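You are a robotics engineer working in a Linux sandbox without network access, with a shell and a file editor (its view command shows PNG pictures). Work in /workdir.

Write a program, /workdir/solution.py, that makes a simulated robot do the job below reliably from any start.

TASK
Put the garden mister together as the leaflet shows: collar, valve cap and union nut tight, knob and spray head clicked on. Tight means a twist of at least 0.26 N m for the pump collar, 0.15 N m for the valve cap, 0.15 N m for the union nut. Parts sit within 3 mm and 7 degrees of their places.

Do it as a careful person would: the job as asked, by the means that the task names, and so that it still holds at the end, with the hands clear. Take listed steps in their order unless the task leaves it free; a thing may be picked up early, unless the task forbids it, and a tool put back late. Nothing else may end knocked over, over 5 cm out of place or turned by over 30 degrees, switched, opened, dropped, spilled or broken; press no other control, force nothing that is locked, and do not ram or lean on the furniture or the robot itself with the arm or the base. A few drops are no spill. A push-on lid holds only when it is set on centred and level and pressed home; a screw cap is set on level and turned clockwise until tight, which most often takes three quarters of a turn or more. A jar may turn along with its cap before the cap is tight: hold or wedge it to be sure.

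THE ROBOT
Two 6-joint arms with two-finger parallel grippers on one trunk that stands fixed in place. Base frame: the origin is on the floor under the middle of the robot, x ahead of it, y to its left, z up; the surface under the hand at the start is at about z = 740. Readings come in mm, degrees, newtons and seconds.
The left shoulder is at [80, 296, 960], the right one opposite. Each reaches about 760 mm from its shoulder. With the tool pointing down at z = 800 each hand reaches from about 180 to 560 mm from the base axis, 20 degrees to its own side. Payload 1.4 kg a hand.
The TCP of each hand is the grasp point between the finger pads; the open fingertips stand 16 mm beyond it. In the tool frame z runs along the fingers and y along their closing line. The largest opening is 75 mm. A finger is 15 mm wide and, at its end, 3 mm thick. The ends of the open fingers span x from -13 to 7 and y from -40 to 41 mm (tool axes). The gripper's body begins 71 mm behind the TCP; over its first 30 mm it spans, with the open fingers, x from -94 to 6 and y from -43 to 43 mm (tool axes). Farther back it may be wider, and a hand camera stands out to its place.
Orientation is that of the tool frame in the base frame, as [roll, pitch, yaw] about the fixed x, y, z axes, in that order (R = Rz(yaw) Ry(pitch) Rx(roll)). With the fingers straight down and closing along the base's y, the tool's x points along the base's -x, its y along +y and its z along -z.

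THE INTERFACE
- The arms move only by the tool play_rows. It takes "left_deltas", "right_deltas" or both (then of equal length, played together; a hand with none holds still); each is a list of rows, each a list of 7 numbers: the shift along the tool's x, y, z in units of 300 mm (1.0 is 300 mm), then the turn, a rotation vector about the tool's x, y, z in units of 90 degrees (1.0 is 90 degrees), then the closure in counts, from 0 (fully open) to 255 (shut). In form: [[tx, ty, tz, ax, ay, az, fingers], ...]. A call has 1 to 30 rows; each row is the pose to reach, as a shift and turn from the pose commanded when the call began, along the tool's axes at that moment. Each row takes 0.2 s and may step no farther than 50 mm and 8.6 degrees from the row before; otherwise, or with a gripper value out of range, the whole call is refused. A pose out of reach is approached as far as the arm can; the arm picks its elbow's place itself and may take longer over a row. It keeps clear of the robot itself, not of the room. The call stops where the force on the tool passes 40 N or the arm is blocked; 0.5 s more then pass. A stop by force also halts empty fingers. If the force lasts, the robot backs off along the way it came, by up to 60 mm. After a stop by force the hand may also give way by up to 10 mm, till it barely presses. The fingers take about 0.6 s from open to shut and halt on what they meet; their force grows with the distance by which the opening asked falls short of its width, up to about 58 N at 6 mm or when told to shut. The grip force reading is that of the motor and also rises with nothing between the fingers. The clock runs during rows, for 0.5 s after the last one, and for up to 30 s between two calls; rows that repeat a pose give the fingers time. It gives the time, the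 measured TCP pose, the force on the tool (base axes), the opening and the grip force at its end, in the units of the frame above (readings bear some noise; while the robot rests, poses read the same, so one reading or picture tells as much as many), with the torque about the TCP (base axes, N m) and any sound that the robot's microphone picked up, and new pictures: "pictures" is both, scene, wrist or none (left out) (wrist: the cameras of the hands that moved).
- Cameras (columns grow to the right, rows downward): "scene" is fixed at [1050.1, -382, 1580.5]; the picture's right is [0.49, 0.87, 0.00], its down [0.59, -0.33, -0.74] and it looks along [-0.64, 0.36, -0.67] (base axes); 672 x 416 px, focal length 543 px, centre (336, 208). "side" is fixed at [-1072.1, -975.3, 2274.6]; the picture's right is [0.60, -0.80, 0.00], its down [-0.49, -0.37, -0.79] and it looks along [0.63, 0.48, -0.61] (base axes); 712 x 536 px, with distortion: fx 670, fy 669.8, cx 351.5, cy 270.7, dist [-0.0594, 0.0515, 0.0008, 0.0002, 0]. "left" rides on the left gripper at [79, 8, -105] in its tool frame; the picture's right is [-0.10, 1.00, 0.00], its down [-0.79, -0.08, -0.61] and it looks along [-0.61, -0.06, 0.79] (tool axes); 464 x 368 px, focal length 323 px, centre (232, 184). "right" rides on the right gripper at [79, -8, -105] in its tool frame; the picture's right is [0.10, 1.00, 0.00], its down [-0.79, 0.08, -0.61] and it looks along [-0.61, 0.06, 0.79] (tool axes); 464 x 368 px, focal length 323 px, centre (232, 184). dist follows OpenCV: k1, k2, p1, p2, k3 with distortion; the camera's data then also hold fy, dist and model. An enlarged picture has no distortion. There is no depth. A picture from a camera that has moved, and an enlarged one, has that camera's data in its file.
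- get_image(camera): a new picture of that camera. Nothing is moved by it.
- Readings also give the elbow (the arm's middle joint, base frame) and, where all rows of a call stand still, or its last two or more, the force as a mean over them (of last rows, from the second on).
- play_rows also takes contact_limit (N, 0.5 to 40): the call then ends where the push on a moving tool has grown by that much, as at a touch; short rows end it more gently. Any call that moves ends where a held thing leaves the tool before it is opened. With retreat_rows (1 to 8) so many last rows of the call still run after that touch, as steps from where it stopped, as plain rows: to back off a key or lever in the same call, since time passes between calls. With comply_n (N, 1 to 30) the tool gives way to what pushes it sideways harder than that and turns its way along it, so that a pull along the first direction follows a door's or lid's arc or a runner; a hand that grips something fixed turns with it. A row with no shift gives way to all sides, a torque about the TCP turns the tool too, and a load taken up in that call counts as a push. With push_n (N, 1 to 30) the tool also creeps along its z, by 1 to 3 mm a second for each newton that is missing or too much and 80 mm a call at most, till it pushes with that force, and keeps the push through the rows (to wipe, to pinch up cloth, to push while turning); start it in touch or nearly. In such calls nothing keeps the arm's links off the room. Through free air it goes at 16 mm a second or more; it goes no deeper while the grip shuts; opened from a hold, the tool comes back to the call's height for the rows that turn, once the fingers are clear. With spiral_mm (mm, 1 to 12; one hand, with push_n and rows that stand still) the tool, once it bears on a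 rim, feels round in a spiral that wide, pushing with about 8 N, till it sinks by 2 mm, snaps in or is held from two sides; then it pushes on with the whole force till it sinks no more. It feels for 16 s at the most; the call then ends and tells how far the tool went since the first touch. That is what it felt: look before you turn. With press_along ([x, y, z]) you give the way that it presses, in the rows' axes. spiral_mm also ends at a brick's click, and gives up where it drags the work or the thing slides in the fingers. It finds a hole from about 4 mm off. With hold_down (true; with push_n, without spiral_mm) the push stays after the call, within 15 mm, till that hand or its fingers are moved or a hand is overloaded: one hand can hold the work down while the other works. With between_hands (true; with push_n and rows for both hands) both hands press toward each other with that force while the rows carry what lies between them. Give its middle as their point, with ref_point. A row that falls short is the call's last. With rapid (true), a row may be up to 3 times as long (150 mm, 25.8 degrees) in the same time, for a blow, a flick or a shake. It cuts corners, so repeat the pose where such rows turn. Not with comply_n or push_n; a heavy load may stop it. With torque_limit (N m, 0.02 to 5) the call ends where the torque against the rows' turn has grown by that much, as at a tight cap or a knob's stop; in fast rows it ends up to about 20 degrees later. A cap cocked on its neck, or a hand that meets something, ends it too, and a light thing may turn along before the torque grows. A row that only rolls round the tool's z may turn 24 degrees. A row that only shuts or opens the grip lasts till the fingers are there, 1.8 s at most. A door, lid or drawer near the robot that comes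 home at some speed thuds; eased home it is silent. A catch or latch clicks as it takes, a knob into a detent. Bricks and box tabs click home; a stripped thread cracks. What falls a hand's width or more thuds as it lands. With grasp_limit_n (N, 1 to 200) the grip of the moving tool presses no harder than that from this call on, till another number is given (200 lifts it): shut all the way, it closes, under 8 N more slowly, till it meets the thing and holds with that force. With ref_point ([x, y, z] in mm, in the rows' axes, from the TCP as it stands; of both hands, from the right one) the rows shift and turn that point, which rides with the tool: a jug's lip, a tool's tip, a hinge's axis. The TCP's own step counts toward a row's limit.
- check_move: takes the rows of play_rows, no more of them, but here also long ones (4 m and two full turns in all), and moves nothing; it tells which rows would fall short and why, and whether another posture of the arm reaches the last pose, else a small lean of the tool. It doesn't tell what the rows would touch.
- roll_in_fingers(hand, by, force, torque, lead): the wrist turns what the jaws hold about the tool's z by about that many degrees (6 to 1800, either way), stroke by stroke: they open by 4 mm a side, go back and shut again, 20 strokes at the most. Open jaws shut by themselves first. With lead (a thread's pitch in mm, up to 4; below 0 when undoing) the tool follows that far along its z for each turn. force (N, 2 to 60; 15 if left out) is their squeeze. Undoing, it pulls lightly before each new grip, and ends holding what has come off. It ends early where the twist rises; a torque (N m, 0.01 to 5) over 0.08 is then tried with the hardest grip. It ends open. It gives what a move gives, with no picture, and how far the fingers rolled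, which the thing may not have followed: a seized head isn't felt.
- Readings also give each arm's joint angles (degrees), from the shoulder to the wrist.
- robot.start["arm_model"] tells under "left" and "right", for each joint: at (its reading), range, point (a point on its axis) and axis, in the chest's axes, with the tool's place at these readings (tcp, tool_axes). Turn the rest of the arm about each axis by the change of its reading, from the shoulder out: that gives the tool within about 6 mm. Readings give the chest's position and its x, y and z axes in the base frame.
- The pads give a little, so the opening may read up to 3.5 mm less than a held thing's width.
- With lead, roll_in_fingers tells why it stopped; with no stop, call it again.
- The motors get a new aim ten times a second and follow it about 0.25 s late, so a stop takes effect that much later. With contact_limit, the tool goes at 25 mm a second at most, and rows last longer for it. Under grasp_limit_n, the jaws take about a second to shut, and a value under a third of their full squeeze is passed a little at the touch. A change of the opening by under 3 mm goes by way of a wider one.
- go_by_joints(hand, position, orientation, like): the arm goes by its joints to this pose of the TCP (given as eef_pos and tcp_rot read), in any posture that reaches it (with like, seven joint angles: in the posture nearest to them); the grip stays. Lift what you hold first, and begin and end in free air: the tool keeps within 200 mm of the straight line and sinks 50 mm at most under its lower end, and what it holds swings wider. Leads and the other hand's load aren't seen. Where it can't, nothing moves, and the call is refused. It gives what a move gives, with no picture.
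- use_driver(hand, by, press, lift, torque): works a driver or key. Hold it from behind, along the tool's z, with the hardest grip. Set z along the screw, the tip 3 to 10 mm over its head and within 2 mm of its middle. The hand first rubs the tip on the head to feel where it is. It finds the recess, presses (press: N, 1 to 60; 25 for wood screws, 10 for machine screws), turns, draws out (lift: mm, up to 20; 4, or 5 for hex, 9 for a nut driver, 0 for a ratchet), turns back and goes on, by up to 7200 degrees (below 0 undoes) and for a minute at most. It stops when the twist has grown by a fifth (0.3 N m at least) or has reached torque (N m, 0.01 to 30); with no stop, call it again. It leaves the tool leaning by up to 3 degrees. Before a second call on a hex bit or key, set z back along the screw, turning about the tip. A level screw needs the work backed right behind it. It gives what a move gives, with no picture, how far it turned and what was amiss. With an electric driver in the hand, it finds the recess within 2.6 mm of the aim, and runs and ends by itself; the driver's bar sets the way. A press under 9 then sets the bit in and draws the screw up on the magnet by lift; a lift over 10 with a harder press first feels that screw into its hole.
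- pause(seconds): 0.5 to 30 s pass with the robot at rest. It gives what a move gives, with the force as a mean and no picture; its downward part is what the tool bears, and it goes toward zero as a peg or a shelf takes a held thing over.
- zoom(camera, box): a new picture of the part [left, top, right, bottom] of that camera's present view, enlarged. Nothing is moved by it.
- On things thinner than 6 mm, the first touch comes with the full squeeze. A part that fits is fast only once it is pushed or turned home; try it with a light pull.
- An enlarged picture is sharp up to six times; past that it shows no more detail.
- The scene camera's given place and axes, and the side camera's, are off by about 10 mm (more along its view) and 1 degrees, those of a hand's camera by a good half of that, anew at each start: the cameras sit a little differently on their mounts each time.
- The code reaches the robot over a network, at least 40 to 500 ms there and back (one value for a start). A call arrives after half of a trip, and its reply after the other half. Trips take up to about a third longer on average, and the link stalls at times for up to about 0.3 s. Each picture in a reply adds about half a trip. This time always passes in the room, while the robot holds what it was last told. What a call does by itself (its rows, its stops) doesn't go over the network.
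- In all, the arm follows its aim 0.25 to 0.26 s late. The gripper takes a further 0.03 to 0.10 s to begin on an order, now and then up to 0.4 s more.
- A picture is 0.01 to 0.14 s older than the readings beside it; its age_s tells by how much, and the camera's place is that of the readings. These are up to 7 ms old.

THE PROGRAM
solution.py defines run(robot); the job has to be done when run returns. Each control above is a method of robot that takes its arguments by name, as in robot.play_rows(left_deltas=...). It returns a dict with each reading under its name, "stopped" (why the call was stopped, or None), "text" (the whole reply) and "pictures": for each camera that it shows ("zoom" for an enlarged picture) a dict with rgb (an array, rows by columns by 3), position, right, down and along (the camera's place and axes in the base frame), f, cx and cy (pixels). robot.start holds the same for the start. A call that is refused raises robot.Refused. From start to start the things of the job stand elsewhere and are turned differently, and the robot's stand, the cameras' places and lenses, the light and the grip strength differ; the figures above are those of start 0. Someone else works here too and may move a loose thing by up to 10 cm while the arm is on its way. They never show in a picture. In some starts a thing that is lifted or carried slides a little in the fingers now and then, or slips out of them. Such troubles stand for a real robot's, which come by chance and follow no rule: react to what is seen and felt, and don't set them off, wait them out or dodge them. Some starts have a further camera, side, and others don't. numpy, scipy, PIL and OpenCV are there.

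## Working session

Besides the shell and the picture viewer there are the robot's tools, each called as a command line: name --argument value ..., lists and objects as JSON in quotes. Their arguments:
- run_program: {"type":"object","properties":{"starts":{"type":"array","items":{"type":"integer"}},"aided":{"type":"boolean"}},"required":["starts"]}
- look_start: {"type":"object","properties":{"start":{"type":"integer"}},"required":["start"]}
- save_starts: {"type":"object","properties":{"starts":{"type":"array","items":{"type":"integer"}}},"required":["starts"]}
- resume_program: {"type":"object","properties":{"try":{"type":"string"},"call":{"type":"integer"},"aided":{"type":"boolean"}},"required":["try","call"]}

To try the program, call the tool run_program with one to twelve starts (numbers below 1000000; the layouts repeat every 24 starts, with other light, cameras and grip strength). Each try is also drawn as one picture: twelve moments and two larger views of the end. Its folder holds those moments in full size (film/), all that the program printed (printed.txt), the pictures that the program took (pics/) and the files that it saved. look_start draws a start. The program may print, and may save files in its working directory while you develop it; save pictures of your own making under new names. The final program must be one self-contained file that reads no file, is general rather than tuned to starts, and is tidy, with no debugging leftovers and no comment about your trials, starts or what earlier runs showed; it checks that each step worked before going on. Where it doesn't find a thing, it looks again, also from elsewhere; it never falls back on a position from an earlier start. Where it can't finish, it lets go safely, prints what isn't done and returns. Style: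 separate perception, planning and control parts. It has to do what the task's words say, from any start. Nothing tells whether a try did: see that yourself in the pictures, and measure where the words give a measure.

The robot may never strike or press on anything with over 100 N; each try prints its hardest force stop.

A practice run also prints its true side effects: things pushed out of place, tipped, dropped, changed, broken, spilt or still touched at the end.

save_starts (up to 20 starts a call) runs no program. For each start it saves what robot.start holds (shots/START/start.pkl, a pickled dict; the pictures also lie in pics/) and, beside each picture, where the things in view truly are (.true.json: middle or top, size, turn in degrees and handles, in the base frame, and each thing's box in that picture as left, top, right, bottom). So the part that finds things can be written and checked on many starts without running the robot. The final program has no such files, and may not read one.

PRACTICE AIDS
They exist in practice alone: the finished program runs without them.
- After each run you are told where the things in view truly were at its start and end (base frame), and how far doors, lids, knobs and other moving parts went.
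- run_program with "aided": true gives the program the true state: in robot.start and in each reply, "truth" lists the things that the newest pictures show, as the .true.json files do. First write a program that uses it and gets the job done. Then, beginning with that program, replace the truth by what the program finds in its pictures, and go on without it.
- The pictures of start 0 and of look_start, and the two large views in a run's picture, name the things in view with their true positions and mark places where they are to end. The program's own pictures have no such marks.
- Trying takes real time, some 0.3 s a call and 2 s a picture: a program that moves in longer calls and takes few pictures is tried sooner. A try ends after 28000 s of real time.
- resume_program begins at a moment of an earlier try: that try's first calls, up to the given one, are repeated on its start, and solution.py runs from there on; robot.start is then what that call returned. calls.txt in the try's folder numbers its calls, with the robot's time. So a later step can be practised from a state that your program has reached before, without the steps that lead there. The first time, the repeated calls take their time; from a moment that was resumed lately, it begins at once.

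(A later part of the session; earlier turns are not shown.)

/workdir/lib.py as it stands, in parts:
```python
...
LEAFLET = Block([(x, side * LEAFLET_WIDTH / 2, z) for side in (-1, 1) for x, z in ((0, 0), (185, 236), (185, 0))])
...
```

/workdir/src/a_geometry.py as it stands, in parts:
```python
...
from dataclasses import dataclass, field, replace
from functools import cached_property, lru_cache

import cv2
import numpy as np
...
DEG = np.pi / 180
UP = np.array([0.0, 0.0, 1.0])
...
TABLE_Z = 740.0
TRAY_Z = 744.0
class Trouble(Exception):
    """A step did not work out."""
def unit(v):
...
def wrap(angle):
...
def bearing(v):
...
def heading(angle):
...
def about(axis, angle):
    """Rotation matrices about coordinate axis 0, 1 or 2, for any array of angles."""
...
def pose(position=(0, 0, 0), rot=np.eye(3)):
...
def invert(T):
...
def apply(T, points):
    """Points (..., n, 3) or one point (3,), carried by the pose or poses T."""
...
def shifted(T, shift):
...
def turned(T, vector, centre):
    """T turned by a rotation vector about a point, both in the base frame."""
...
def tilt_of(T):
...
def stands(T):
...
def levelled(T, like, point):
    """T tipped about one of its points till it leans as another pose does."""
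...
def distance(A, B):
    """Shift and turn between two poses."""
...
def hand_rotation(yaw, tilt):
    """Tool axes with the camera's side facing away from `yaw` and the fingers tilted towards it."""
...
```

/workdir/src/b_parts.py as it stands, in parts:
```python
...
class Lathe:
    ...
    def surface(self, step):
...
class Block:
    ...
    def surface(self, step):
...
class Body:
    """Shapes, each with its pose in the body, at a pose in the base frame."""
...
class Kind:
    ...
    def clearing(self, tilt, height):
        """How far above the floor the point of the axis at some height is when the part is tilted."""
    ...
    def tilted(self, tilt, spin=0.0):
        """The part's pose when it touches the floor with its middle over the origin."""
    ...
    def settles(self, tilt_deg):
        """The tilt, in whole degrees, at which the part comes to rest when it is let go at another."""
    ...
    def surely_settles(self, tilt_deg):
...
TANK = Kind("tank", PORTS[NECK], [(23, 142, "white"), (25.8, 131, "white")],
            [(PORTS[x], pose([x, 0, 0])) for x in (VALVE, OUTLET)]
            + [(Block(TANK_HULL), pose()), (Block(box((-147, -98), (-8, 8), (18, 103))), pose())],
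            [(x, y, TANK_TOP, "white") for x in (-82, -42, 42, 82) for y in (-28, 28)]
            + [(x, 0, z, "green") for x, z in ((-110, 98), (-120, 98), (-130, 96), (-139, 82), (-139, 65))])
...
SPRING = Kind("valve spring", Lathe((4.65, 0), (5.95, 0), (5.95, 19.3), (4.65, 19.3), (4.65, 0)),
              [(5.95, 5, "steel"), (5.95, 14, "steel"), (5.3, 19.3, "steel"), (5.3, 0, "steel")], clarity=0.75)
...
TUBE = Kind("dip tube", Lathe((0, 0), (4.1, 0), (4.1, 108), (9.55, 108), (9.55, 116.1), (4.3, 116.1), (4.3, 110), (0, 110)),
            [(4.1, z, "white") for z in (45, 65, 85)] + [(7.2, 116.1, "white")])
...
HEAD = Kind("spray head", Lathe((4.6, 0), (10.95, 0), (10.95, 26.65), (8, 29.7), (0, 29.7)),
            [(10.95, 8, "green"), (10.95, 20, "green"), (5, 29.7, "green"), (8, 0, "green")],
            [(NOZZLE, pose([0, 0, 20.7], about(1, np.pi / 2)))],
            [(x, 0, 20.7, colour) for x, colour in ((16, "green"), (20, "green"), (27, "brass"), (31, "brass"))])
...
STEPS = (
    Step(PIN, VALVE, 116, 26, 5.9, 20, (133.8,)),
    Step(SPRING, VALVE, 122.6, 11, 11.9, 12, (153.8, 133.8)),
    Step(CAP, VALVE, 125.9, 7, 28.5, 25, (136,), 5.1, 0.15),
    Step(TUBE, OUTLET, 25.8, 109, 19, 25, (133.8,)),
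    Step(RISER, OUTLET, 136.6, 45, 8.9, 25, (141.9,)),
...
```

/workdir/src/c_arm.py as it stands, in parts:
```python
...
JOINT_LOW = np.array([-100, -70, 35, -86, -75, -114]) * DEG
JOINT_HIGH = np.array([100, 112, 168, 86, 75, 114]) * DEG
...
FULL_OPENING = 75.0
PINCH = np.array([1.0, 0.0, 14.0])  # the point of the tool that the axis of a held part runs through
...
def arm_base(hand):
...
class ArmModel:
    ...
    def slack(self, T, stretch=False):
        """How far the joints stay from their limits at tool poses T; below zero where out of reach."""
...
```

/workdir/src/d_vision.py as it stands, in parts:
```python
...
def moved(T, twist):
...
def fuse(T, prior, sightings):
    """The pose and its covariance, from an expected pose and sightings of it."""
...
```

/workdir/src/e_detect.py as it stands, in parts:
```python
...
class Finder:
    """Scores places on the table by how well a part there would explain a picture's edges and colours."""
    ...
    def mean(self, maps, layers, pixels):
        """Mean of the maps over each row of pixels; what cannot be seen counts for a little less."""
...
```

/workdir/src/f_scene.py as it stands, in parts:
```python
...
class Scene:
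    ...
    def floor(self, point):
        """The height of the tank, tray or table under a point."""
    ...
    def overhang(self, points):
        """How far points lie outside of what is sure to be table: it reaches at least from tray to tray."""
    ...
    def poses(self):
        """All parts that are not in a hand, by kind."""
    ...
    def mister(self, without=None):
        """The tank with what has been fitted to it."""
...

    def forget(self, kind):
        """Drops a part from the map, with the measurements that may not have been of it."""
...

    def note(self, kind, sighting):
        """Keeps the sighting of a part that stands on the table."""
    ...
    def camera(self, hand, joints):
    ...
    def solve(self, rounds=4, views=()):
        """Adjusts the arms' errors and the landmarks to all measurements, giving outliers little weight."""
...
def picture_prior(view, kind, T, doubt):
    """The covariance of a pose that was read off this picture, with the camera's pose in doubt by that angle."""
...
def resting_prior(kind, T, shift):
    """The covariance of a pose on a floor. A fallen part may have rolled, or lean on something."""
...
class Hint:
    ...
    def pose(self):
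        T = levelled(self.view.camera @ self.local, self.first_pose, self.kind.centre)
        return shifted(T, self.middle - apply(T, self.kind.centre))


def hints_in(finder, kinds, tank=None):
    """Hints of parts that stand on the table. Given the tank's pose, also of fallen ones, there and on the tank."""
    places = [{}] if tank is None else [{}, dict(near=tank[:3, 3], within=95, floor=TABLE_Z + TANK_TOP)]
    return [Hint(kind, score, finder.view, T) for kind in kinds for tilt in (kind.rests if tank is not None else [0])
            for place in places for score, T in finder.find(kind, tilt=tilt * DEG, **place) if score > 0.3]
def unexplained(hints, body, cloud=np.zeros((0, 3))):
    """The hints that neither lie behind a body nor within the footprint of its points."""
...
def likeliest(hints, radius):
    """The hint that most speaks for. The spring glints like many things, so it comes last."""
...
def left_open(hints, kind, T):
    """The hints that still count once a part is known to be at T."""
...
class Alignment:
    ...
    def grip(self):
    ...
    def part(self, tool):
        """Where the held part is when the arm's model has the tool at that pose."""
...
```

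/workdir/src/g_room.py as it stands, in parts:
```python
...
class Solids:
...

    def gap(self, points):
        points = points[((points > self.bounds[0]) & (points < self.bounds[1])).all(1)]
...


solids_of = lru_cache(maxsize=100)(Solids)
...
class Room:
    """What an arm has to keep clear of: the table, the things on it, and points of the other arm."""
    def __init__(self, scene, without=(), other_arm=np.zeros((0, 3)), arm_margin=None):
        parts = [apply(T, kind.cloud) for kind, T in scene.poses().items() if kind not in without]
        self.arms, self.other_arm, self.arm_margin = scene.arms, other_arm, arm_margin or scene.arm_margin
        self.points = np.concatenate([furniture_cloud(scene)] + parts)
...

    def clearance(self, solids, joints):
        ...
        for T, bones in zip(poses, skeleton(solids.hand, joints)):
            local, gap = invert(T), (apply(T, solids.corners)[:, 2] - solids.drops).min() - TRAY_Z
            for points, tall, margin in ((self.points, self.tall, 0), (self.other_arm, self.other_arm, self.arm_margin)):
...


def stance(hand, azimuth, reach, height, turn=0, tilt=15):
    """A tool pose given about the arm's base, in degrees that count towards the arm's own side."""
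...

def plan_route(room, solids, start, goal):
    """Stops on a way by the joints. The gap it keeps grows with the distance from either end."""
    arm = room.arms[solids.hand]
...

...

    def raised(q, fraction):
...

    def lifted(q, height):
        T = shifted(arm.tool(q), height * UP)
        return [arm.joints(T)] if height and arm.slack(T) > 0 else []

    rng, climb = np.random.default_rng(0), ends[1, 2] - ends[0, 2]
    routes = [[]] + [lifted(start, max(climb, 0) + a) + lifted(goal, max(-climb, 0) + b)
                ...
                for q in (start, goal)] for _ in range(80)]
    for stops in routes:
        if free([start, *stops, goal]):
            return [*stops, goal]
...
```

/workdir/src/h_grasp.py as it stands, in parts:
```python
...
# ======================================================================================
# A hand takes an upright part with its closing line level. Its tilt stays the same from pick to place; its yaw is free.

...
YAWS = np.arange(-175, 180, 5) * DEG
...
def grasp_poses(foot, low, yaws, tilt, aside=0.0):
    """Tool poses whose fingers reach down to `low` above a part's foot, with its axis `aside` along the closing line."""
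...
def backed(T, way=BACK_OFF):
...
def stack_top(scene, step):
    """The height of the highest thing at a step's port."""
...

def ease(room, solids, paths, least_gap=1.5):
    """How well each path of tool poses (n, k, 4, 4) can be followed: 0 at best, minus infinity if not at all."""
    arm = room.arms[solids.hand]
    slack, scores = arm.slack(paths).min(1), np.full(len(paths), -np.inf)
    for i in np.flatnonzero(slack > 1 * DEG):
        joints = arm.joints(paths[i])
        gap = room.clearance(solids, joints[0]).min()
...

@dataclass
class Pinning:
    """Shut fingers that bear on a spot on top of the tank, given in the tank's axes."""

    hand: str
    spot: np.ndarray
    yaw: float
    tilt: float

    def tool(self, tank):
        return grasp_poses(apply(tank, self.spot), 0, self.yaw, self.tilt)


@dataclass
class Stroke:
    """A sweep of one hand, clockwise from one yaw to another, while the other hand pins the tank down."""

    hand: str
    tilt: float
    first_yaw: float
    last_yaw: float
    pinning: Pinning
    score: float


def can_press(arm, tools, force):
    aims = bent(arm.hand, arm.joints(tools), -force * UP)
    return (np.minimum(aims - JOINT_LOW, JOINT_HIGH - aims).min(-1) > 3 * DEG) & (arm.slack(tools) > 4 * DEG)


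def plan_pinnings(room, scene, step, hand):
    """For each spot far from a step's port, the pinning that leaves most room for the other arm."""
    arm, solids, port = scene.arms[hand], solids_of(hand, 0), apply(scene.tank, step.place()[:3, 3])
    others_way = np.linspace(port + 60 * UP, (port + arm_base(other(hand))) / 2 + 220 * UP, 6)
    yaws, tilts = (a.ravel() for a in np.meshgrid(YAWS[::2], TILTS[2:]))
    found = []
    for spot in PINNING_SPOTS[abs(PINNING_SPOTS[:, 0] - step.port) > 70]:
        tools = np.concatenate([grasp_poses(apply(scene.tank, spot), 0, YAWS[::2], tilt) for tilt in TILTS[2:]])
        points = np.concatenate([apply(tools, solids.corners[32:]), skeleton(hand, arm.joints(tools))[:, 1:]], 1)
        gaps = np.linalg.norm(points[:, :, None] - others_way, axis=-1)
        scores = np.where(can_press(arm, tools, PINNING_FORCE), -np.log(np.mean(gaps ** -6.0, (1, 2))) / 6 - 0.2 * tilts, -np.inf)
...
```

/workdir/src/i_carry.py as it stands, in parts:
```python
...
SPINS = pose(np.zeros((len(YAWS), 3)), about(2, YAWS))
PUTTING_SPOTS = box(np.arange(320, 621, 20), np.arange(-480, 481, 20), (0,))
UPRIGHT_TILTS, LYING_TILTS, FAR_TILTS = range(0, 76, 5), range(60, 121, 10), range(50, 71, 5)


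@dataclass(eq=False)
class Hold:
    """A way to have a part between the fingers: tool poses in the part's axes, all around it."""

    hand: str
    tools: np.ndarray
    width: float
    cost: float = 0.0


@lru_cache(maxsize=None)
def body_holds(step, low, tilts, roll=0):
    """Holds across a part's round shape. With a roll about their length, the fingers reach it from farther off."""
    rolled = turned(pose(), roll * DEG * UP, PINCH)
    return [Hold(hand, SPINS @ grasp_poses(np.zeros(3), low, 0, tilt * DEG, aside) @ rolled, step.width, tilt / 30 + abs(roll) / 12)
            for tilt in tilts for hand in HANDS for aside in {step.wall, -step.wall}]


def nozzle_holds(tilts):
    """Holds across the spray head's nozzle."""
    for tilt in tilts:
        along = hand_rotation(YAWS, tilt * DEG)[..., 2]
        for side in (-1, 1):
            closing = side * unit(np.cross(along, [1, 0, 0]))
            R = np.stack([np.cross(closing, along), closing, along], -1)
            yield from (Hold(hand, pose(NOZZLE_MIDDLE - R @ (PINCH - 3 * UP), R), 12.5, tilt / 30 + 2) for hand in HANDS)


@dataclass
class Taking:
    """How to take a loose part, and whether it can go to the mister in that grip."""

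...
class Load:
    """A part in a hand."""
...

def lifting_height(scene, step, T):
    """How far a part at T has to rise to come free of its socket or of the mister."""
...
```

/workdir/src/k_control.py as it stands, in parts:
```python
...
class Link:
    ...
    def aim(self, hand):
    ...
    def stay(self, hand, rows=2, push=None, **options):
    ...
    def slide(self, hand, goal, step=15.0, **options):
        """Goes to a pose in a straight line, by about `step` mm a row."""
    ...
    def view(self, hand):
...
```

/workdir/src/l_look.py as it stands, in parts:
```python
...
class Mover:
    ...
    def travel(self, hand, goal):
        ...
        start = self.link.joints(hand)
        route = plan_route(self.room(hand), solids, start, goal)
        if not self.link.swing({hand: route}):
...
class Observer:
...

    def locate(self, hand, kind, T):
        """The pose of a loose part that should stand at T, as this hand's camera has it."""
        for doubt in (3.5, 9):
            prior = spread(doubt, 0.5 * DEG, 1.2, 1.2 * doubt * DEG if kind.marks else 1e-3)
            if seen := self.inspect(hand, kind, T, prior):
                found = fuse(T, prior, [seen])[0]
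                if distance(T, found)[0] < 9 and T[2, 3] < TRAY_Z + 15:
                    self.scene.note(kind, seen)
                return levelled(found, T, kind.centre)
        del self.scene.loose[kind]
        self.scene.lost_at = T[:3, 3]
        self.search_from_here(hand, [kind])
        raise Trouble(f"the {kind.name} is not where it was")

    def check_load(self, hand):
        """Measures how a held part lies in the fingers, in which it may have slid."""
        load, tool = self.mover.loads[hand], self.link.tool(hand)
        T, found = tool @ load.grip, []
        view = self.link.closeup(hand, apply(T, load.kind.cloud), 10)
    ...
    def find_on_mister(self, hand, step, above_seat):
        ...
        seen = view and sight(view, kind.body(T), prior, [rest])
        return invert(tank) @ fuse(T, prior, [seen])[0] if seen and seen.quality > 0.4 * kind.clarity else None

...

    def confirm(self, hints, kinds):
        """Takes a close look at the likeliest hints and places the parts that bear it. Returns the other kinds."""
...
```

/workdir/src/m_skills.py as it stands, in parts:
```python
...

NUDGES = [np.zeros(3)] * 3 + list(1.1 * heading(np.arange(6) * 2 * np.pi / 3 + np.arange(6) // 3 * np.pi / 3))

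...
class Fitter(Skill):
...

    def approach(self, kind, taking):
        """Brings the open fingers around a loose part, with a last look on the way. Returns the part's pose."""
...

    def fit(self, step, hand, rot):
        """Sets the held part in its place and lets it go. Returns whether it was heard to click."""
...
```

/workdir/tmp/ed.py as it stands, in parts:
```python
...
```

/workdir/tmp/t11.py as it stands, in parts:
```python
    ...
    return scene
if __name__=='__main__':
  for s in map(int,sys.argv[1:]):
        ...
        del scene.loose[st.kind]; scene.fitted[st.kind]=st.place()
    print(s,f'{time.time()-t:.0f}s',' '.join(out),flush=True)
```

```bash
cd /workdir/tmp; python3 - <<'E'
from ed import *
sub('src/h_grasp.py','def ease(room, solids, paths, least_gap=1.5):','def ease(room, solids, paths, least_gap=1.5, stretch=False):')
sub('src/h_grasp.py','''    slack, scores = arm.slack(paths).min(1), np.full(len(paths), -np.inf)
    for i in np.flatnonzero(slack > 1 * DEG):
''','''    slack, scores = arm.slack(paths, stretch).min(1), np.full(len(paths), -np.inf)
    for i in np.flatnonzero((slack > 1 * DEG) & (solids.lowest(paths).min(1) > TRAY_Z + least_gap)):
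''')
sub('src/h_grasp.py','# A hand takes an upright part with its closing line level. Its tilt stays the same from pick to place; its yaw is free.','# A hand takes a part across its axis. Its tilt to that axis stays the same from pick to place; its yaw is free.')
sub('src/g_room.py','''    def gap(self, points):''','''    def lowest(self, T):
        """How low the hand reaches at tool poses, leaving its fingertips aside."""
        return (apply(T, self.corners)[..., 2] - self.drops).min(-1)

    def fingertips(self, T):
        return apply(T, self.corners[:16])[..., 2].min(-1)

    def gap(self, points):''')
sub('src/g_room.py','(apply(T, solids.corners)[:, 2] - solids.drops).min() - TRAY_Z','solids.lowest(T) - TRAY_Z')
sub('src/g_room.py','self.arms, self.other_arm, self.arm_margin = scene.arms, other_arm, arm_margin or scene.arm_margin','self.scene, self.arms, self.other_arm, self.arm_margin = scene, scene.arms, other_arm, arm_margin or scene.arm_margin')
sub('src/g_room.py','''def plan_route(room, solids, start, goal):
    """Stops on a way by the joints. The gap it keeps grows with the distance from either end."""''','''def plan_route(room, solids, start, goal, loaded):
    """Stops on a way by the joints. The gap it keeps grows with the distance from either end.

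    A load is carried over the table and no higher than need be.
    """''')
sub('src/g_room.py','height and arm.slack(T) > 0 else []','height and arm.slack(T, stretch=True) > 0 else []')
sub('src/g_room.py','''    rng, climb =''','''    def detour(stops):
        joints = np.concatenate([np.linspace(a, b, 10) for a, b in zip([start, *stops], [*stops, goal])])
        points = arm.tool(joints)[:, :3, 3]
        return (np.linalg.norm(np.diff(joints, axis=0), axis=1).sum() / DEG + points[:, 2].max()
                + 5 * np.maximum(room.scene.overhang(points) + 20, 0).max())

    rng, climb =''')
sub('src/g_room.py','''    for stops in routes:
''','''    if loaded:
        routes += [[np.clip(raised(start + t * (goal - start), 0.4 * rng.random()) + rng.normal(0, 9 * DEG, 6), JOINT_LOW + 0.1,
                            JOINT_HIGH - 0.1) for t in (0.2, 0.8)] for _ in range(120)]
        routes.sort(key=detour)
    for stops in routes:
''')
sub('src/l_look.py','plan_route(self.room(hand), solids, start, goal)','plan_route(self.room(hand), solids, start, goal, load is not None)')
span('src/i_carry.py','UPRIGHT_TILTS, LYING','@dataclass\nclass Taking','''

@dataclass(eq=False)
class Hold:
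    """A way to have a part between the fingers: tool poses in the part's axes, all around it."""

    hand: str
    tools: np.ndarray
    width: float
    tilt: int = 0  # of the fingers to the part's axis, in degrees


@lru_cache(maxsize=None)
def holds_across(step, rest_deg, height, width):
    """Holds with a level closing line, at that far from the foot of a part that rests at some tilt."""
    T = step.kind.tilted(rest_deg * DEG)
    point = apply(T, height * UP)
    return [Hold(hand, SPINS @ invert(T) @ grasp_poses(point, max(-5, 0.6 - point[2]), yaw, lean * DEG, aside), width,
                 (lean + side * rest_deg + 180) % 360 - 180)
            for lean in range(-30 if rest_deg else 0, 76, 5) for yaw, side in ((0, 1), (np.pi, -1))[:1 + (0 < rest_deg < 170)]
            for hand in HANDS for aside in {step.wall, -step.wall}]


def sections(step):
    """Heights and widths at which a part can be taken just to be moved."""
    points, top = step.kind.shape.surface(1.5), step.kind.height
    heights = [] if step.wall else np.linspace(4, top - 3, min(int(top / 5), 8))
    return [(step.low + 5, step.width)] + [(z, 2 * points[abs(points[:, 2] - z) < 3.5, 0].max()) for z in heights]


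''')
span('src/i_carry.py','def lifting_height',None,'''@dataclass
class Raking:
    """Shut fingers that bear on the far rim of a part and draw it nearer."""

    hand: str
    tool: np.ndarray  # in the part's axes
    pull: np.ndarray
    score: float


def lifting_height(scene, step, T):
    """How far a part at T has to rise to come free of its socket or of the mister."""
    if scene.floor(T[:3, 3]) > TRAY_Z:
        return TABLE_Z + stack_top(scene, step) + 25 - T[2, 3] + step.kind.clearing(tilt_of(T), 0)
    return 45 if step.kind is TUBE else 30


class CarryPlanner:
    """Scores are given for each of a hold's tool poses."""

    def __init__(self, scene, step):
        self.scene, self.step, self.kind, self.room = scene, step, step.kind, Room(scene, without=[step.kind])
        self.seat = scene.tank @ step.place(step.set_on)
        self.footprints = cKDTree(self.room.points[:, :2])
        self.mister_scores = {}

    def on_mister(self, hold, least_gap=1.5):
        if hold not in self.mister_scores:
            tools, rise = self.seat @ hold.tools, lifting_height(self.scene, self.step, self.seat) * UP
            paths = np.stack([tools, shifted(tools, rise / 2), shifted(tools, rise), backed(tools, 20), backed(tools)], 1)
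            self.mister_scores[hold] = ease(self.room, solids_of(hold.hand, hold.width + 9), paths, least_gap)
        return self.mister_scores[hold]

    def on_table(self, hold, T, opening):
        tools, solids = T @ hold.tools, solids_of(hold.hand, opening)
        lift = shifted(tools, lifting_height(self.scene, self.step, T) * UP)
        paths = np.stack([tools, backed(tools, 15), backed(tools, 40), backed(tools), lift], 1)
        scores = np.full(len(tools), -np.inf)
        clear = solids.fingertips(tools) > T[2, 3] - self.kind.clearing(tilt_of(T), 0) - 0.8
        if clear.any():
            scores[clear] = ease(self.room, solids, paths[clear], stretch=True)
        return scores

    def fits(self, hold, opening, index):
        """Whether the open fingers pass the part and the closing ones meet it only where they should."""
        points = apply(invert(hold.tools[index]), self.kind.cloud)
        wide = points[abs(points[:, 1]) > hold.width / 2 + (np.inf if self.step.wall else 1.2)]
        return solids_of(hold.hand, opening).gap(points) > 1 and solids_of(hold.hand, 0).gap(wide * [1, 0, 1] + [0, 1, 0]) > 2.5

    def takings(self, hold, T):
        """The openings with which a part at T can be taken, each with its scores."""
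        for room, cost in ((16, 0), (9, 0.7)):
            opening = min(hold.width + room, FULL_OPENING)
            scores = self.on_table(hold, T, opening) - cost
            for i in np.flatnonzero(np.isfinite(scores)):
                scores[i] = scores[i] if self.fits(hold, opening, i) else -np.inf
            if np.isfinite(scores).any():
                yield opening, scores
                if scores.max() > -0.7:
                    return

    def best_taking(self, T, places, final):
        """The nearer a hold is to one from above, the better it serves on the mister or to set a fallen part upright."""
        rest_deg, best = 0 if stands(T) else round(tilt_of(T) / DEG), None
        holds = [(abs(hold.tilt - 15) / (30 if final else 8) if rest_deg else hold.tilt / 30 + 0.3 * (place != places[0]), hold)
                 for place in places for hold in holds_across(self.step, rest_deg, *place) if not final or abs(hold.tilt - 5) < 86]
        for cost, hold in sorted(holds, key=lambda pair: pair[0]):
            if best and best.score > -cost:
                break
            for opening, scores in self.takings(hold, T):
                onward = self.on_mister(hold) if final else np.zeros(1)
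                scores = scores - cost + (onward if self.kind.marks else onward.max())
                if scores.max() > (best.score if best else -np.inf):
                    best = Taking(hold.hand, hold.tools[scores.argmax()], hold.width, opening, scores.max(), final)
        return best

    def direct(self, T):
        """The best way to take a part at T that also serves on the mister, or None. A lying spray head is taken below its nozzle."""
        return self.best_taking(T, [(5 if self.kind is HEAD and not stands(T) else self.step.low + 5, self.step.width)], True)

    def anyhow(self, T):
        """The best way to take a part at T at all, or None."""
        return self.best_taking(T, sections(self.step), False)

    def raking(self, T):
        """The best way to draw a part nearer that no hand can take, or None. The hand lies on its side to reach farther."""
        points, options = apply(T, self.kind.shape.surface(1.5)), []
        for hand in HANDS:
            for aside in np.array([0, 15, -15, 30, -30]) * DEG:
                yaw = bearing(points.mean(0) - arm_base(hand)) + aside
                out = heading(yaw)
                free = [self.footprints.query((points[::9] - way * out)[:, :2])[0].min() > 3 for way in range(10, 71, 10)]
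                way = 10 * (free + [False]).index(False)
                rim = points[(points @ (UP + 0.35 * out)).argmax()]
                for short, lean, side in product(np.arange(0, self.kind.radius, 5), range(44, 77, 3), (-1, 1)) if way > 10 else ():
                    R = hand_rotation(yaw, lean * DEG) @ about(2, side * np.pi / 2)
                    tool = pose(rim - short * out - R @ [0, -3.9 * np.sign(R[2, 1]), 11], R)
                    options.append(Raking(hand, tool, -way * out, way / 15 - short / 2 - lean / 10 - 3 * abs(aside)))
        for raking in options:
            ends = np.array([raking.tool, shifted(raking.tool, raking.pull)])
            path = np.concatenate([ends, shifted(ends, 15 * UP), [backed(shifted(ends[0], 15 * UP))]])
            raking.score += 0.3 * ease(self.room, solids_of(raking.hand, 0), path[None], stretch=True)[0]
        best = max(options, key=lambda raking: raking.score, default=None)
        return replace(best, tool=invert(T) @ best.tool) if best and np.isfinite(best.score) else None

    def placing(self, hand, load):
        """The pose on the mister to which a held part is best brought, or None."""
        hold = Hold(hand, (SPINS if not self.kind.marks else pose()[None]) @ invert(load.grip), load.width)
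        scores = self.on_mister(hold, -1)
        return self.seat @ hold.tools[scores.argmax()] @ load.grip if np.isfinite(scores).any() else None

    def spots(self, hand):
        """A few free places on the table: in easy reach of that hand, and of both."""
        spots = PUTTING_SPOTS[self.scene.overhang(PUTTING_SPOTS) < -15 - self.kind.radius]
        spots = spots + np.outer([self.scene.floor(spot) for spot in spots], UP)
        free = self.footprints.query(spots[:, :2])[0] - self.kind.radius
        found = []
        for hands, reach in (([hand], 470), ([hand], 570), (HANDS, 470), ([hand], 370), (HANDS, 570), ([hand], 630)):
            off = np.max([abs(np.linalg.norm((spots - arm_base(h))[:, :2], axis=1) - reach) for h in hands], 0)
            found.append((np.minimum(free, 70) - 0.3 * off - 1000 * (free < 14)).argmax())
        return [pose(spots[i]) for i in dict.fromkeys(found) if free[i] >= 14]

    def releases(self, hand, load, opening):
        """For each way to rest, the nearest attitude in which the hand can let the part go: (cost, attitude, rest)."""
        kind, solids, spin, found = self.kind, solids_of(hand, opening), np.pi / 2 - bearing(load.grip[1]), {}
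        for tilt in sorted(filter(kind.surely_settles, range(-179, 181)), key=lambda tilt: abs(abs(tilt) - kind.settles(tilt))):
            attitude, rest = kind.tilted(tilt * DEG, spin), np.sign(tilt) * kind.settles(tilt)
            tool = attitude @ invert(load.grip)
            if rest not in found and solids.lowest(tool) > 2 and solids.fingertips(tool) > -0.7:
                found[rest] = abs(tilt - rest) / 6 + abs(rest) / 10, attitude, kind.tilted(rest * DEG, spin)
        return found.values()

    def putting_down(self, hand, load):
        """The pose in which a held part is best let go for a new grip and that in which it should come to rest, or None."""
        opening, options = min(load.width + 12, FULL_OPENING), []
        for (cost, attitude, rest), spot in product(self.releases(hand, load, opening), self.spots(hand)):
            scores = self.on_table(Hold(hand, SPINS @ attitude @ invert(load.grip), load.width), spot, opening)
            while np.isfinite(scores).any():
                i = scores.argmax()
                place = spot @ SPINS[i]
                if self.footprints.query(apply(place @ rest, self.kind.cloud)[:, :2])[0].min() > 8:
                    options.append((scores[i] - cost, place @ attitude, place @ rest))
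                scores[abs(wrap(YAWS - YAWS[i])) < (np.inf if stands(rest) and not self.kind.marks else 28 * DEG)] = -np.inf
        best_total, best = -np.inf, None
        for score, release, rest in sorted(options, key=lambda option: -option[0])[:32]:
            if score - 1 > best_total:
                onward = self.direct(rest)
                total = score + (onward.score if onward else -50)
                best_total, best = (total, (release, rest)) if total > best_total else (best_total, best)
        return best


def plan_taking(scene, step, choosy):
    """A taking or raking for a loose part, or None. If choosy, a part is rather put down once than carried awkwardly."""
    planner, T = CarryPlanner(scene, step), scene.loose[step.kind].pose
    direct = planner.direct(T)
    if direct and (direct.score > -4.5 or not choosy or not step.kind.surely_settles(0)):
        return direct
    relay = planner.anyhow(T)
    return relay if relay and (not direct or relay.score > direct.score + 2.5) else direct or planner.raking(T)


''')
sub('src/a_geometry.py','from functools import cached_property, lru_cache\n','from functools import cached_property, lru_cache\nfrom itertools import product\n')
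E
cd ..; ./build.sh; cd tmp; cat > t22.py <<'E'
from t11 import *
def desc(c):
    z=c.tool[:3,2]; t=np.arctan2(-c.tool[2,0],-c.tool[2,2])/DEG
    return f'{c.hand[0]}{t:.0f}w{c.width:.0f} {c.score:.1f}'
def chain(scene,st,verbose=False,choosy=True):
    out=[]; nm=st.kind.name.split()[-1][:4]
    for leg in range(5):
        t1=time.time(); c=plan_taking(scene,st,choosy and not leg); T=scene.loose[st.kind].pose
        if not c: return out+[nm+':NONE']
        if isinstance(c,Raking):
            W=T@c.tool; out.append(f'{nm}:RAKE {c.hand[0]} lean{np.arccos(-W[2,2])/DEG:.0f} {c.pull.round()[:2]} {c.score:.1f} q3 {scene.arms[c.hand].joints(W)[2]/DEG:.0f} {time.time()-t1:.0f}s'); scene.place(st.kind,shifted(T,c.pull)); continue
        load=Load(st.kind,invert(c.tool),c.width,c.final); P=CarryPlanner(scene,st)
        goal=P.placing(c.hand,load) if c.final else P.putting_down(c.hand,load)
        if goal is None: return out+[nm+':NOGOAL '+desc(c)]
        if c.score<-3.5 or not c.final or leg or verbose: out.append(f"{nm}:"+desc(c)+('' if c.final else f'->{goal[1][:2,3].round()} {tilt_of(goal[0])/DEG:.0f}/{tilt_of(goal[1])/DEG:.0f} {time.time()-t1:.0f}s'))
        if c.final: return out
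        scene.place(st.kind,goal[1])
    return out+['ENDLESS']
if __name__=='__main__':
  for s in map(int,sys.argv[1:]):
    scene=truescene(s); out=[]; t=time.time()
    for st in STEPS:
        out+=chain(scene,st)
        del scene.loose[st.kind]; scene.fitted[st.kind]=st.place()
    print(s,f'{time.time()-t:.0f}s',' | '.join(out),flush=True)
E
export OMP_NUM_THREADS=1; (python3 t22.py 0 1 2 3 4 5 > a.txt 2>&1 &) ; python3 t22.py 6 7 8 9 10 11 2>&1 | tail -20; sleep 5; cat a.txt
```

```text
   off dip tube
6 35s spri:r40w12 -3.7 | nut:r-0w28 -0.0->[440. -20.] 0/0 8s | nut:l40w28 -1.4
7 63s head:r-0w22 -0.3->[ 420. -200.] 0/0 30s | head:r50w22 -3.4
8 97s head:l-0w22 -0.0->[500. 240.] 0/0 65s | head:l35w22 -1.2
9 30s head:r50w22 -4.4
10 57s head:r10w22 -0.4->[ 380. -100.] 0/0 28s | head:r40w22 -1.6 | knob:RAKE l lean62 [-70.  -4.] -1.9 q3 32 2s | knob:l45w40 -1.5
11 68s head:r25w22 -1.1->[ 380. -180.] 0/0 38s | head:l30w22 -1.1
0 64s spri:r-0w12 -0.0->[340. -40.] 0/0 12s | spri:l20w12 -3.0 | head:r-0w22 -0.0->[ 400. -200.] 0/0 22s | head:l30w22 -1.0
1 87s coll:l-0w60 -0.3->[420. -40.] 0/0 11s | coll:r45w58 -1.5 | head:RAKE r lean62 [-70.  -1.] -1.8 q3 33 1s | head:r50w22 -2.1->[440. 100.] 0/0 40s | head:l45w22 -1.6
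2 33s 
3 40s spri:r-0w12 -0.8->[360. -40.] 0/0 10s | spri:l20w12 -3.1
4 71s head:r-0w22 -0.4->[ 360. -260.] 0/0 41s | head:r35w22 -1.4
5 30s 
```

```bash
cd /workdir/tmp; python3 - <<'E'
from ed import *
sub('src/i_carry.py','''    def on_table(self, hold, T, opening):''','''    def on_table(self, hold, T, opening, wanted=True):''')
sub('src/i_carry.py','''        clear = solids.fingertips(tools) > T[2, 3] - self.kind.clearing(tilt_of(T), 0) - 0.8
''','''        clear = wanted & (solids.fingertips(tools) > T[2, 3] - self.kind.clearing(tilt_of(T), 0) - 0.8)
''')
sub('src/i_carry.py','''    def takings(self, hold, T):
        """The openings with which a part at T can be taken, each with its scores."""''','''    def takings(self, hold, T, onward):
        """The openings with which a part at T can be taken, each with its scores, which add to those of the way onward."""''')
sub('src/i_carry.py','''            scores = self.on_table(hold, T, opening) - cost
''','''            scores = self.on_table(hold, T, opening, np.isfinite(onward)) - cost
''')
sub('src/i_carry.py','''                yield opening, scores
''','''                yield opening, scores + onward
''')
sub('src/i_carry.py','''            for opening, scores in self.takings(hold, T):
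                onward = self.on_mister(hold) if final else np.zeros(1)
                scores = scores - cost + (onward if self.kind.marks else onward.max())
''','''            onward = self.on_mister(hold) - cost if final else np.array([-cost])
            if onward.max() <= (best.score if best else -np.inf):
                continue
            for opening, scores in self.takings(hold, T, onward if self.kind.marks else onward.max()):
''')
# ---------------- observer
span('src/l_look.py','    def locate(self, hand, kind, T):','    def check_load','''    def locate(self, hand, kind, T):
        """The pose of a loose part that should be at T, as this hand's camera has it."""
        for doubt in (3.5, 9):
            prior = resting_prior(kind, T, doubt)
            if seen := self.inspect(hand, kind, T, prior):
                found = fuse(T, prior, [seen])[0]
                if distance(T, found)[0] < 9:
                    self.scene.note(kind, seen)
                return levelled(found, T, kind.centre) if stands(T) else found
        del self.scene.loose[kind]
        self.scene.lost_at = T[:3, 3]
        self.search_from_here(hand, [kind], fallen=True)
        raise Trouble(f"the {kind.name} is not where it was")

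''')
span('src/l_look.py','    def confirm(self, hints, kinds):',None,'''    def examine(self, hint):
        """The best sighting in a close look at a hint. A tank or a lying part may also be the other way round."""
        kind, found = hint.kind, []
        for turn in (0, np.pi) if kind is TANK or abs(hint.pose[2, 2]) < 0.95 else (0,):
            T = turned(hint.pose, turn * UP, hint.middle)
            prior = picture_prior(hint.view, kind, T, 1 * DEG) if stands(T) else resting_prior(kind, T, 4)
            found.append(self.inspect(hint.view.hand, kind, T, prior))
        return max((seen for seen in found if seen and seen.share > 0.55), key=lambda seen: seen.quality, default=None)

    def confirm(self, hints, kinds):
        """Takes a close look at the likeliest hints and places the parts that bear it. Returns the other kinds."""
        scene, tries = self.scene, dict.fromkeys(kinds, 0)
        for kind, T in scene.poses().items():
            hints = hints if kind in kinds else left_open(hints, kind, T)
        while hints := [hint for hint in hints if tries.get(hint.kind, 9) < 4 and hint.score > 0.33]:
            best = likeliest(hints, 15)
            kind, rivals = best.kind, [hint for hint in hints if hint.rivals(best)]
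            self.mover.travel(best.view.hand, best.view.joints)
            seen = max(filter(None, map(self.examine, rivals)), key=lambda seen: seen.quality, default=None)
            hints = [hint for hint in hints if hint not in rivals]
            tries[kind] += 1
            if seen:
                shift, turn = distance(scene.loose[kind].pose, seen.pose) if kind in scene.loose else (np.inf, 0)
                if shift > 20 or kind.marks and turn > 20 * DEG:
                    scene.forget(kind)
                    scene.place(kind, seen.pose)
                scene.note(kind, seen)
                hints = left_open(hints, kind, scene.loose[kind].pose)
                del tries[kind]
        return list(tries)

    def search_from_here(self, hand, kinds, fallen):
        hints = hints_in(Finder(self.link.view(hand)), kinds, self.scene.tank if fallen else None)
        missing = self.confirm(unexplained(hints, Body([(LEAFLET, pose())], self.scene.leaflet)), kinds)
        self.scene.solve()
        return missing

    def search(self, kinds, near=None, fallen=False):
        """Looks for parts from one stance after another, first from those that face a place where they may be."""
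        arms = self.scene.arms
        stances = [(hand, arms[hand].joints(stance(hand, *place))) for place in FURTHER_VIEWS + SURVEY for hand in HANDS]
        if near is not None:
            def off_view(hand, joints):
                local = apply(invert(self.scene.camera(hand, joints)), near)
                return np.linalg.norm(unit(local) - [0, -0.3, 0.95]) + np.linalg.norm(local) / 600
            stances.sort(key=lambda s: off_view(*s))
        for hand, joints in stances:
            if kinds and not self.mover.loads[hand]:
                self.link.set_opening(hand, 3)
                self.mover.travel(hand, joints)
                kinds = self.search_from_here(hand, kinds, fallen)
        return kinds


''')
sub('src/f_scene.py','''        return shifted(T, self.middle - apply(T, self.kind.centre))
''','''        return shifted(T, self.middle - apply(T, self.kind.centre))

    def rivals(self, hint):
        """Whether another hint reads the same spot of the same picture as the same kind of part."""
        rays = unit(np.array([self.middle, hint.middle]) - self.view.eye)
        return hint.kind is self.kind and hint.view is self.view and np.linalg.norm(rays[0] - rays[1]) < self.kind.radius / 250
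''')
sub('src/l_look.py','''return invert(tank) @ fuse(T, prior, [seen])[0] if seen and seen.quality > 0.4 * kind.clarity else None''',
'''return invert(tank) @ fuse(T, prior, [seen])[0] if seen and seen.quality > (0.3 if kind is SPRING else 0.39) else None''')
# ---------------- fitter
span('src/m_skills.py','    def approach(self, kind, taking):','    def fit(self, step','''    def approach(self, kind, hand, hold):
        """Brings the tool to a pose given in a loose part's axes, with a last look on the way. Returns the part's pose."""
        link, T = self.link, self.scene.loose[kind].pose
        self.mover.travel(hand, self.scene.arms[hand].joints(backed(T @ hold)))
        try:
            T = self.observer.locate(hand, kind, T)
            link.reach(hand, backed(T @ hold, 25), corrections=0)
            if not self.observer.inspect(hand, kind, T, resting_prior(kind, T, 1.4)):
                link.reach(hand, backed(T @ hold), corrections=0)
                T = self.observer.locate(hand, kind, T)
                link.reach(hand, backed(T @ hold, 25), corrections=0)
            link.reach(hand, backed(T @ hold, 4), step=7)
        except Trouble:
            link.slide(hand, backed(T @ hold))
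            raise
        link.slide(hand, T @ hold, step=2)
        return T

    def pick(self, step, taking):
        link, scene, kind, hand = self.link, self.scene, step.kind, taking.hand
        link.set_opening(hand, taking.opening)
        T = self.approach(kind, hand, taking.tool)
        link.grip(hand, 0, grasp_limit_n=step.squeeze)
        if not self.mover.grips(hand, taking.width):
            self.mover.let_go(hand, taking.opening)
            self.mover.withdraw(hand)
            raise Trouble(f"the fingers did not close on the {kind.name}")
        grip = invert(link.tool(hand)) @ T
        grip[1, 3] -= apply(grip @ taking.tool, PINCH)[1]
        self.mover.loads[hand] = Load(kind, grip, taking.width, taking.final)
        del scene.loose[kind]
        if not self.mover.lift(hand, lifting_height(scene, step, T)):
            raise Trouble(f"the {kind.name} did not come up")
        scene.solve()

    def rake(self, kind, raking):
        link, scene, hand, T = self.link, self.scene, raking.hand, self.scene.loose[kind].pose
        link.set_opening(hand, 0)
        T = self.approach(kind, hand, invert(T) @ shifted(T @ raking.tool, 12 * UP))
        tool = T @ raking.tool
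        link.slide(hand, tool, step=4)
        link.stay(hand, 4, push=-RAKING_FORCE * UP)
        link.slide(hand, shifted(tool, raking.pull), step=4)
        self.mover.lift(hand, 20)
        self.mover.withdraw(hand)
        scene.place(kind, shifted(T, raking.pull))
        self.observer.look_again(hand, kind)

    def put_down(self, hand, T, rest):
        """Lets the held part go at T, from where it should come to rest at another pose."""
        link, scene, load = self.link, self.scene, self.mover.loads[hand]
        self.mover.travel(hand, scene.arms[hand].joints(shifted(T, 30 * UP) @ invert(load.grip)))
        tool = T @ invert(self.observer.check_load(hand).grip)
        link.reach(hand, shifted(tool, 6 * UP), step=8)
        link.slide(hand, shifted(link.aim(hand), -9 * UP), step=2, contact_limit=6)
        self.mover.let_go(hand, load.width + 12)
        self.mover.withdraw(hand)
        scene.place(load.kind, rest)
        self.observer.look_again(hand, load.kind)

''')
sub('src/m_skills.py','NUDGES =','RAKING_FORCE = 2.5\nNUDGES =')
span('src/l_look.py','    def locate(self, hand, kind, T):','    def check_load','''    def locate(self, hand, kind, T):
        """The pose of a loose part that should be at T, as this hand's camera has it. If it is not there, it counts as lost."""
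        for doubt in (3.5, 9):
            prior = resting_prior(kind, T, doubt)
            if seen := self.inspect(hand, kind, T, prior):
                found = fuse(T, prior, [seen])[0]
                if distance(T, found)[0] < 9:
                    self.scene.note(kind, seen)
                return levelled(found, T, kind.centre) if stands(T) else found
        self.scene.lose(kind, T[:3, 3])
        raise Trouble(f"the {kind.name} is not where it was")

    def look_again(self, hand, kind):
        """Sees where a part has come to rest that the hand has just left."""
        self.scene.lose(kind, self.scene.loose[kind].pose[:3, 3])
        self.search_from_here(hand, [kind], fallen=True)

''')
sub('src/f_scene.py','''    def forget(self, kind):''','''    def lose(self, kind, near):
        self.loose.pop(kind, None)
        self.lost_at = near

    def forget(self, kind):''')
E
```

```text
(no output)
```

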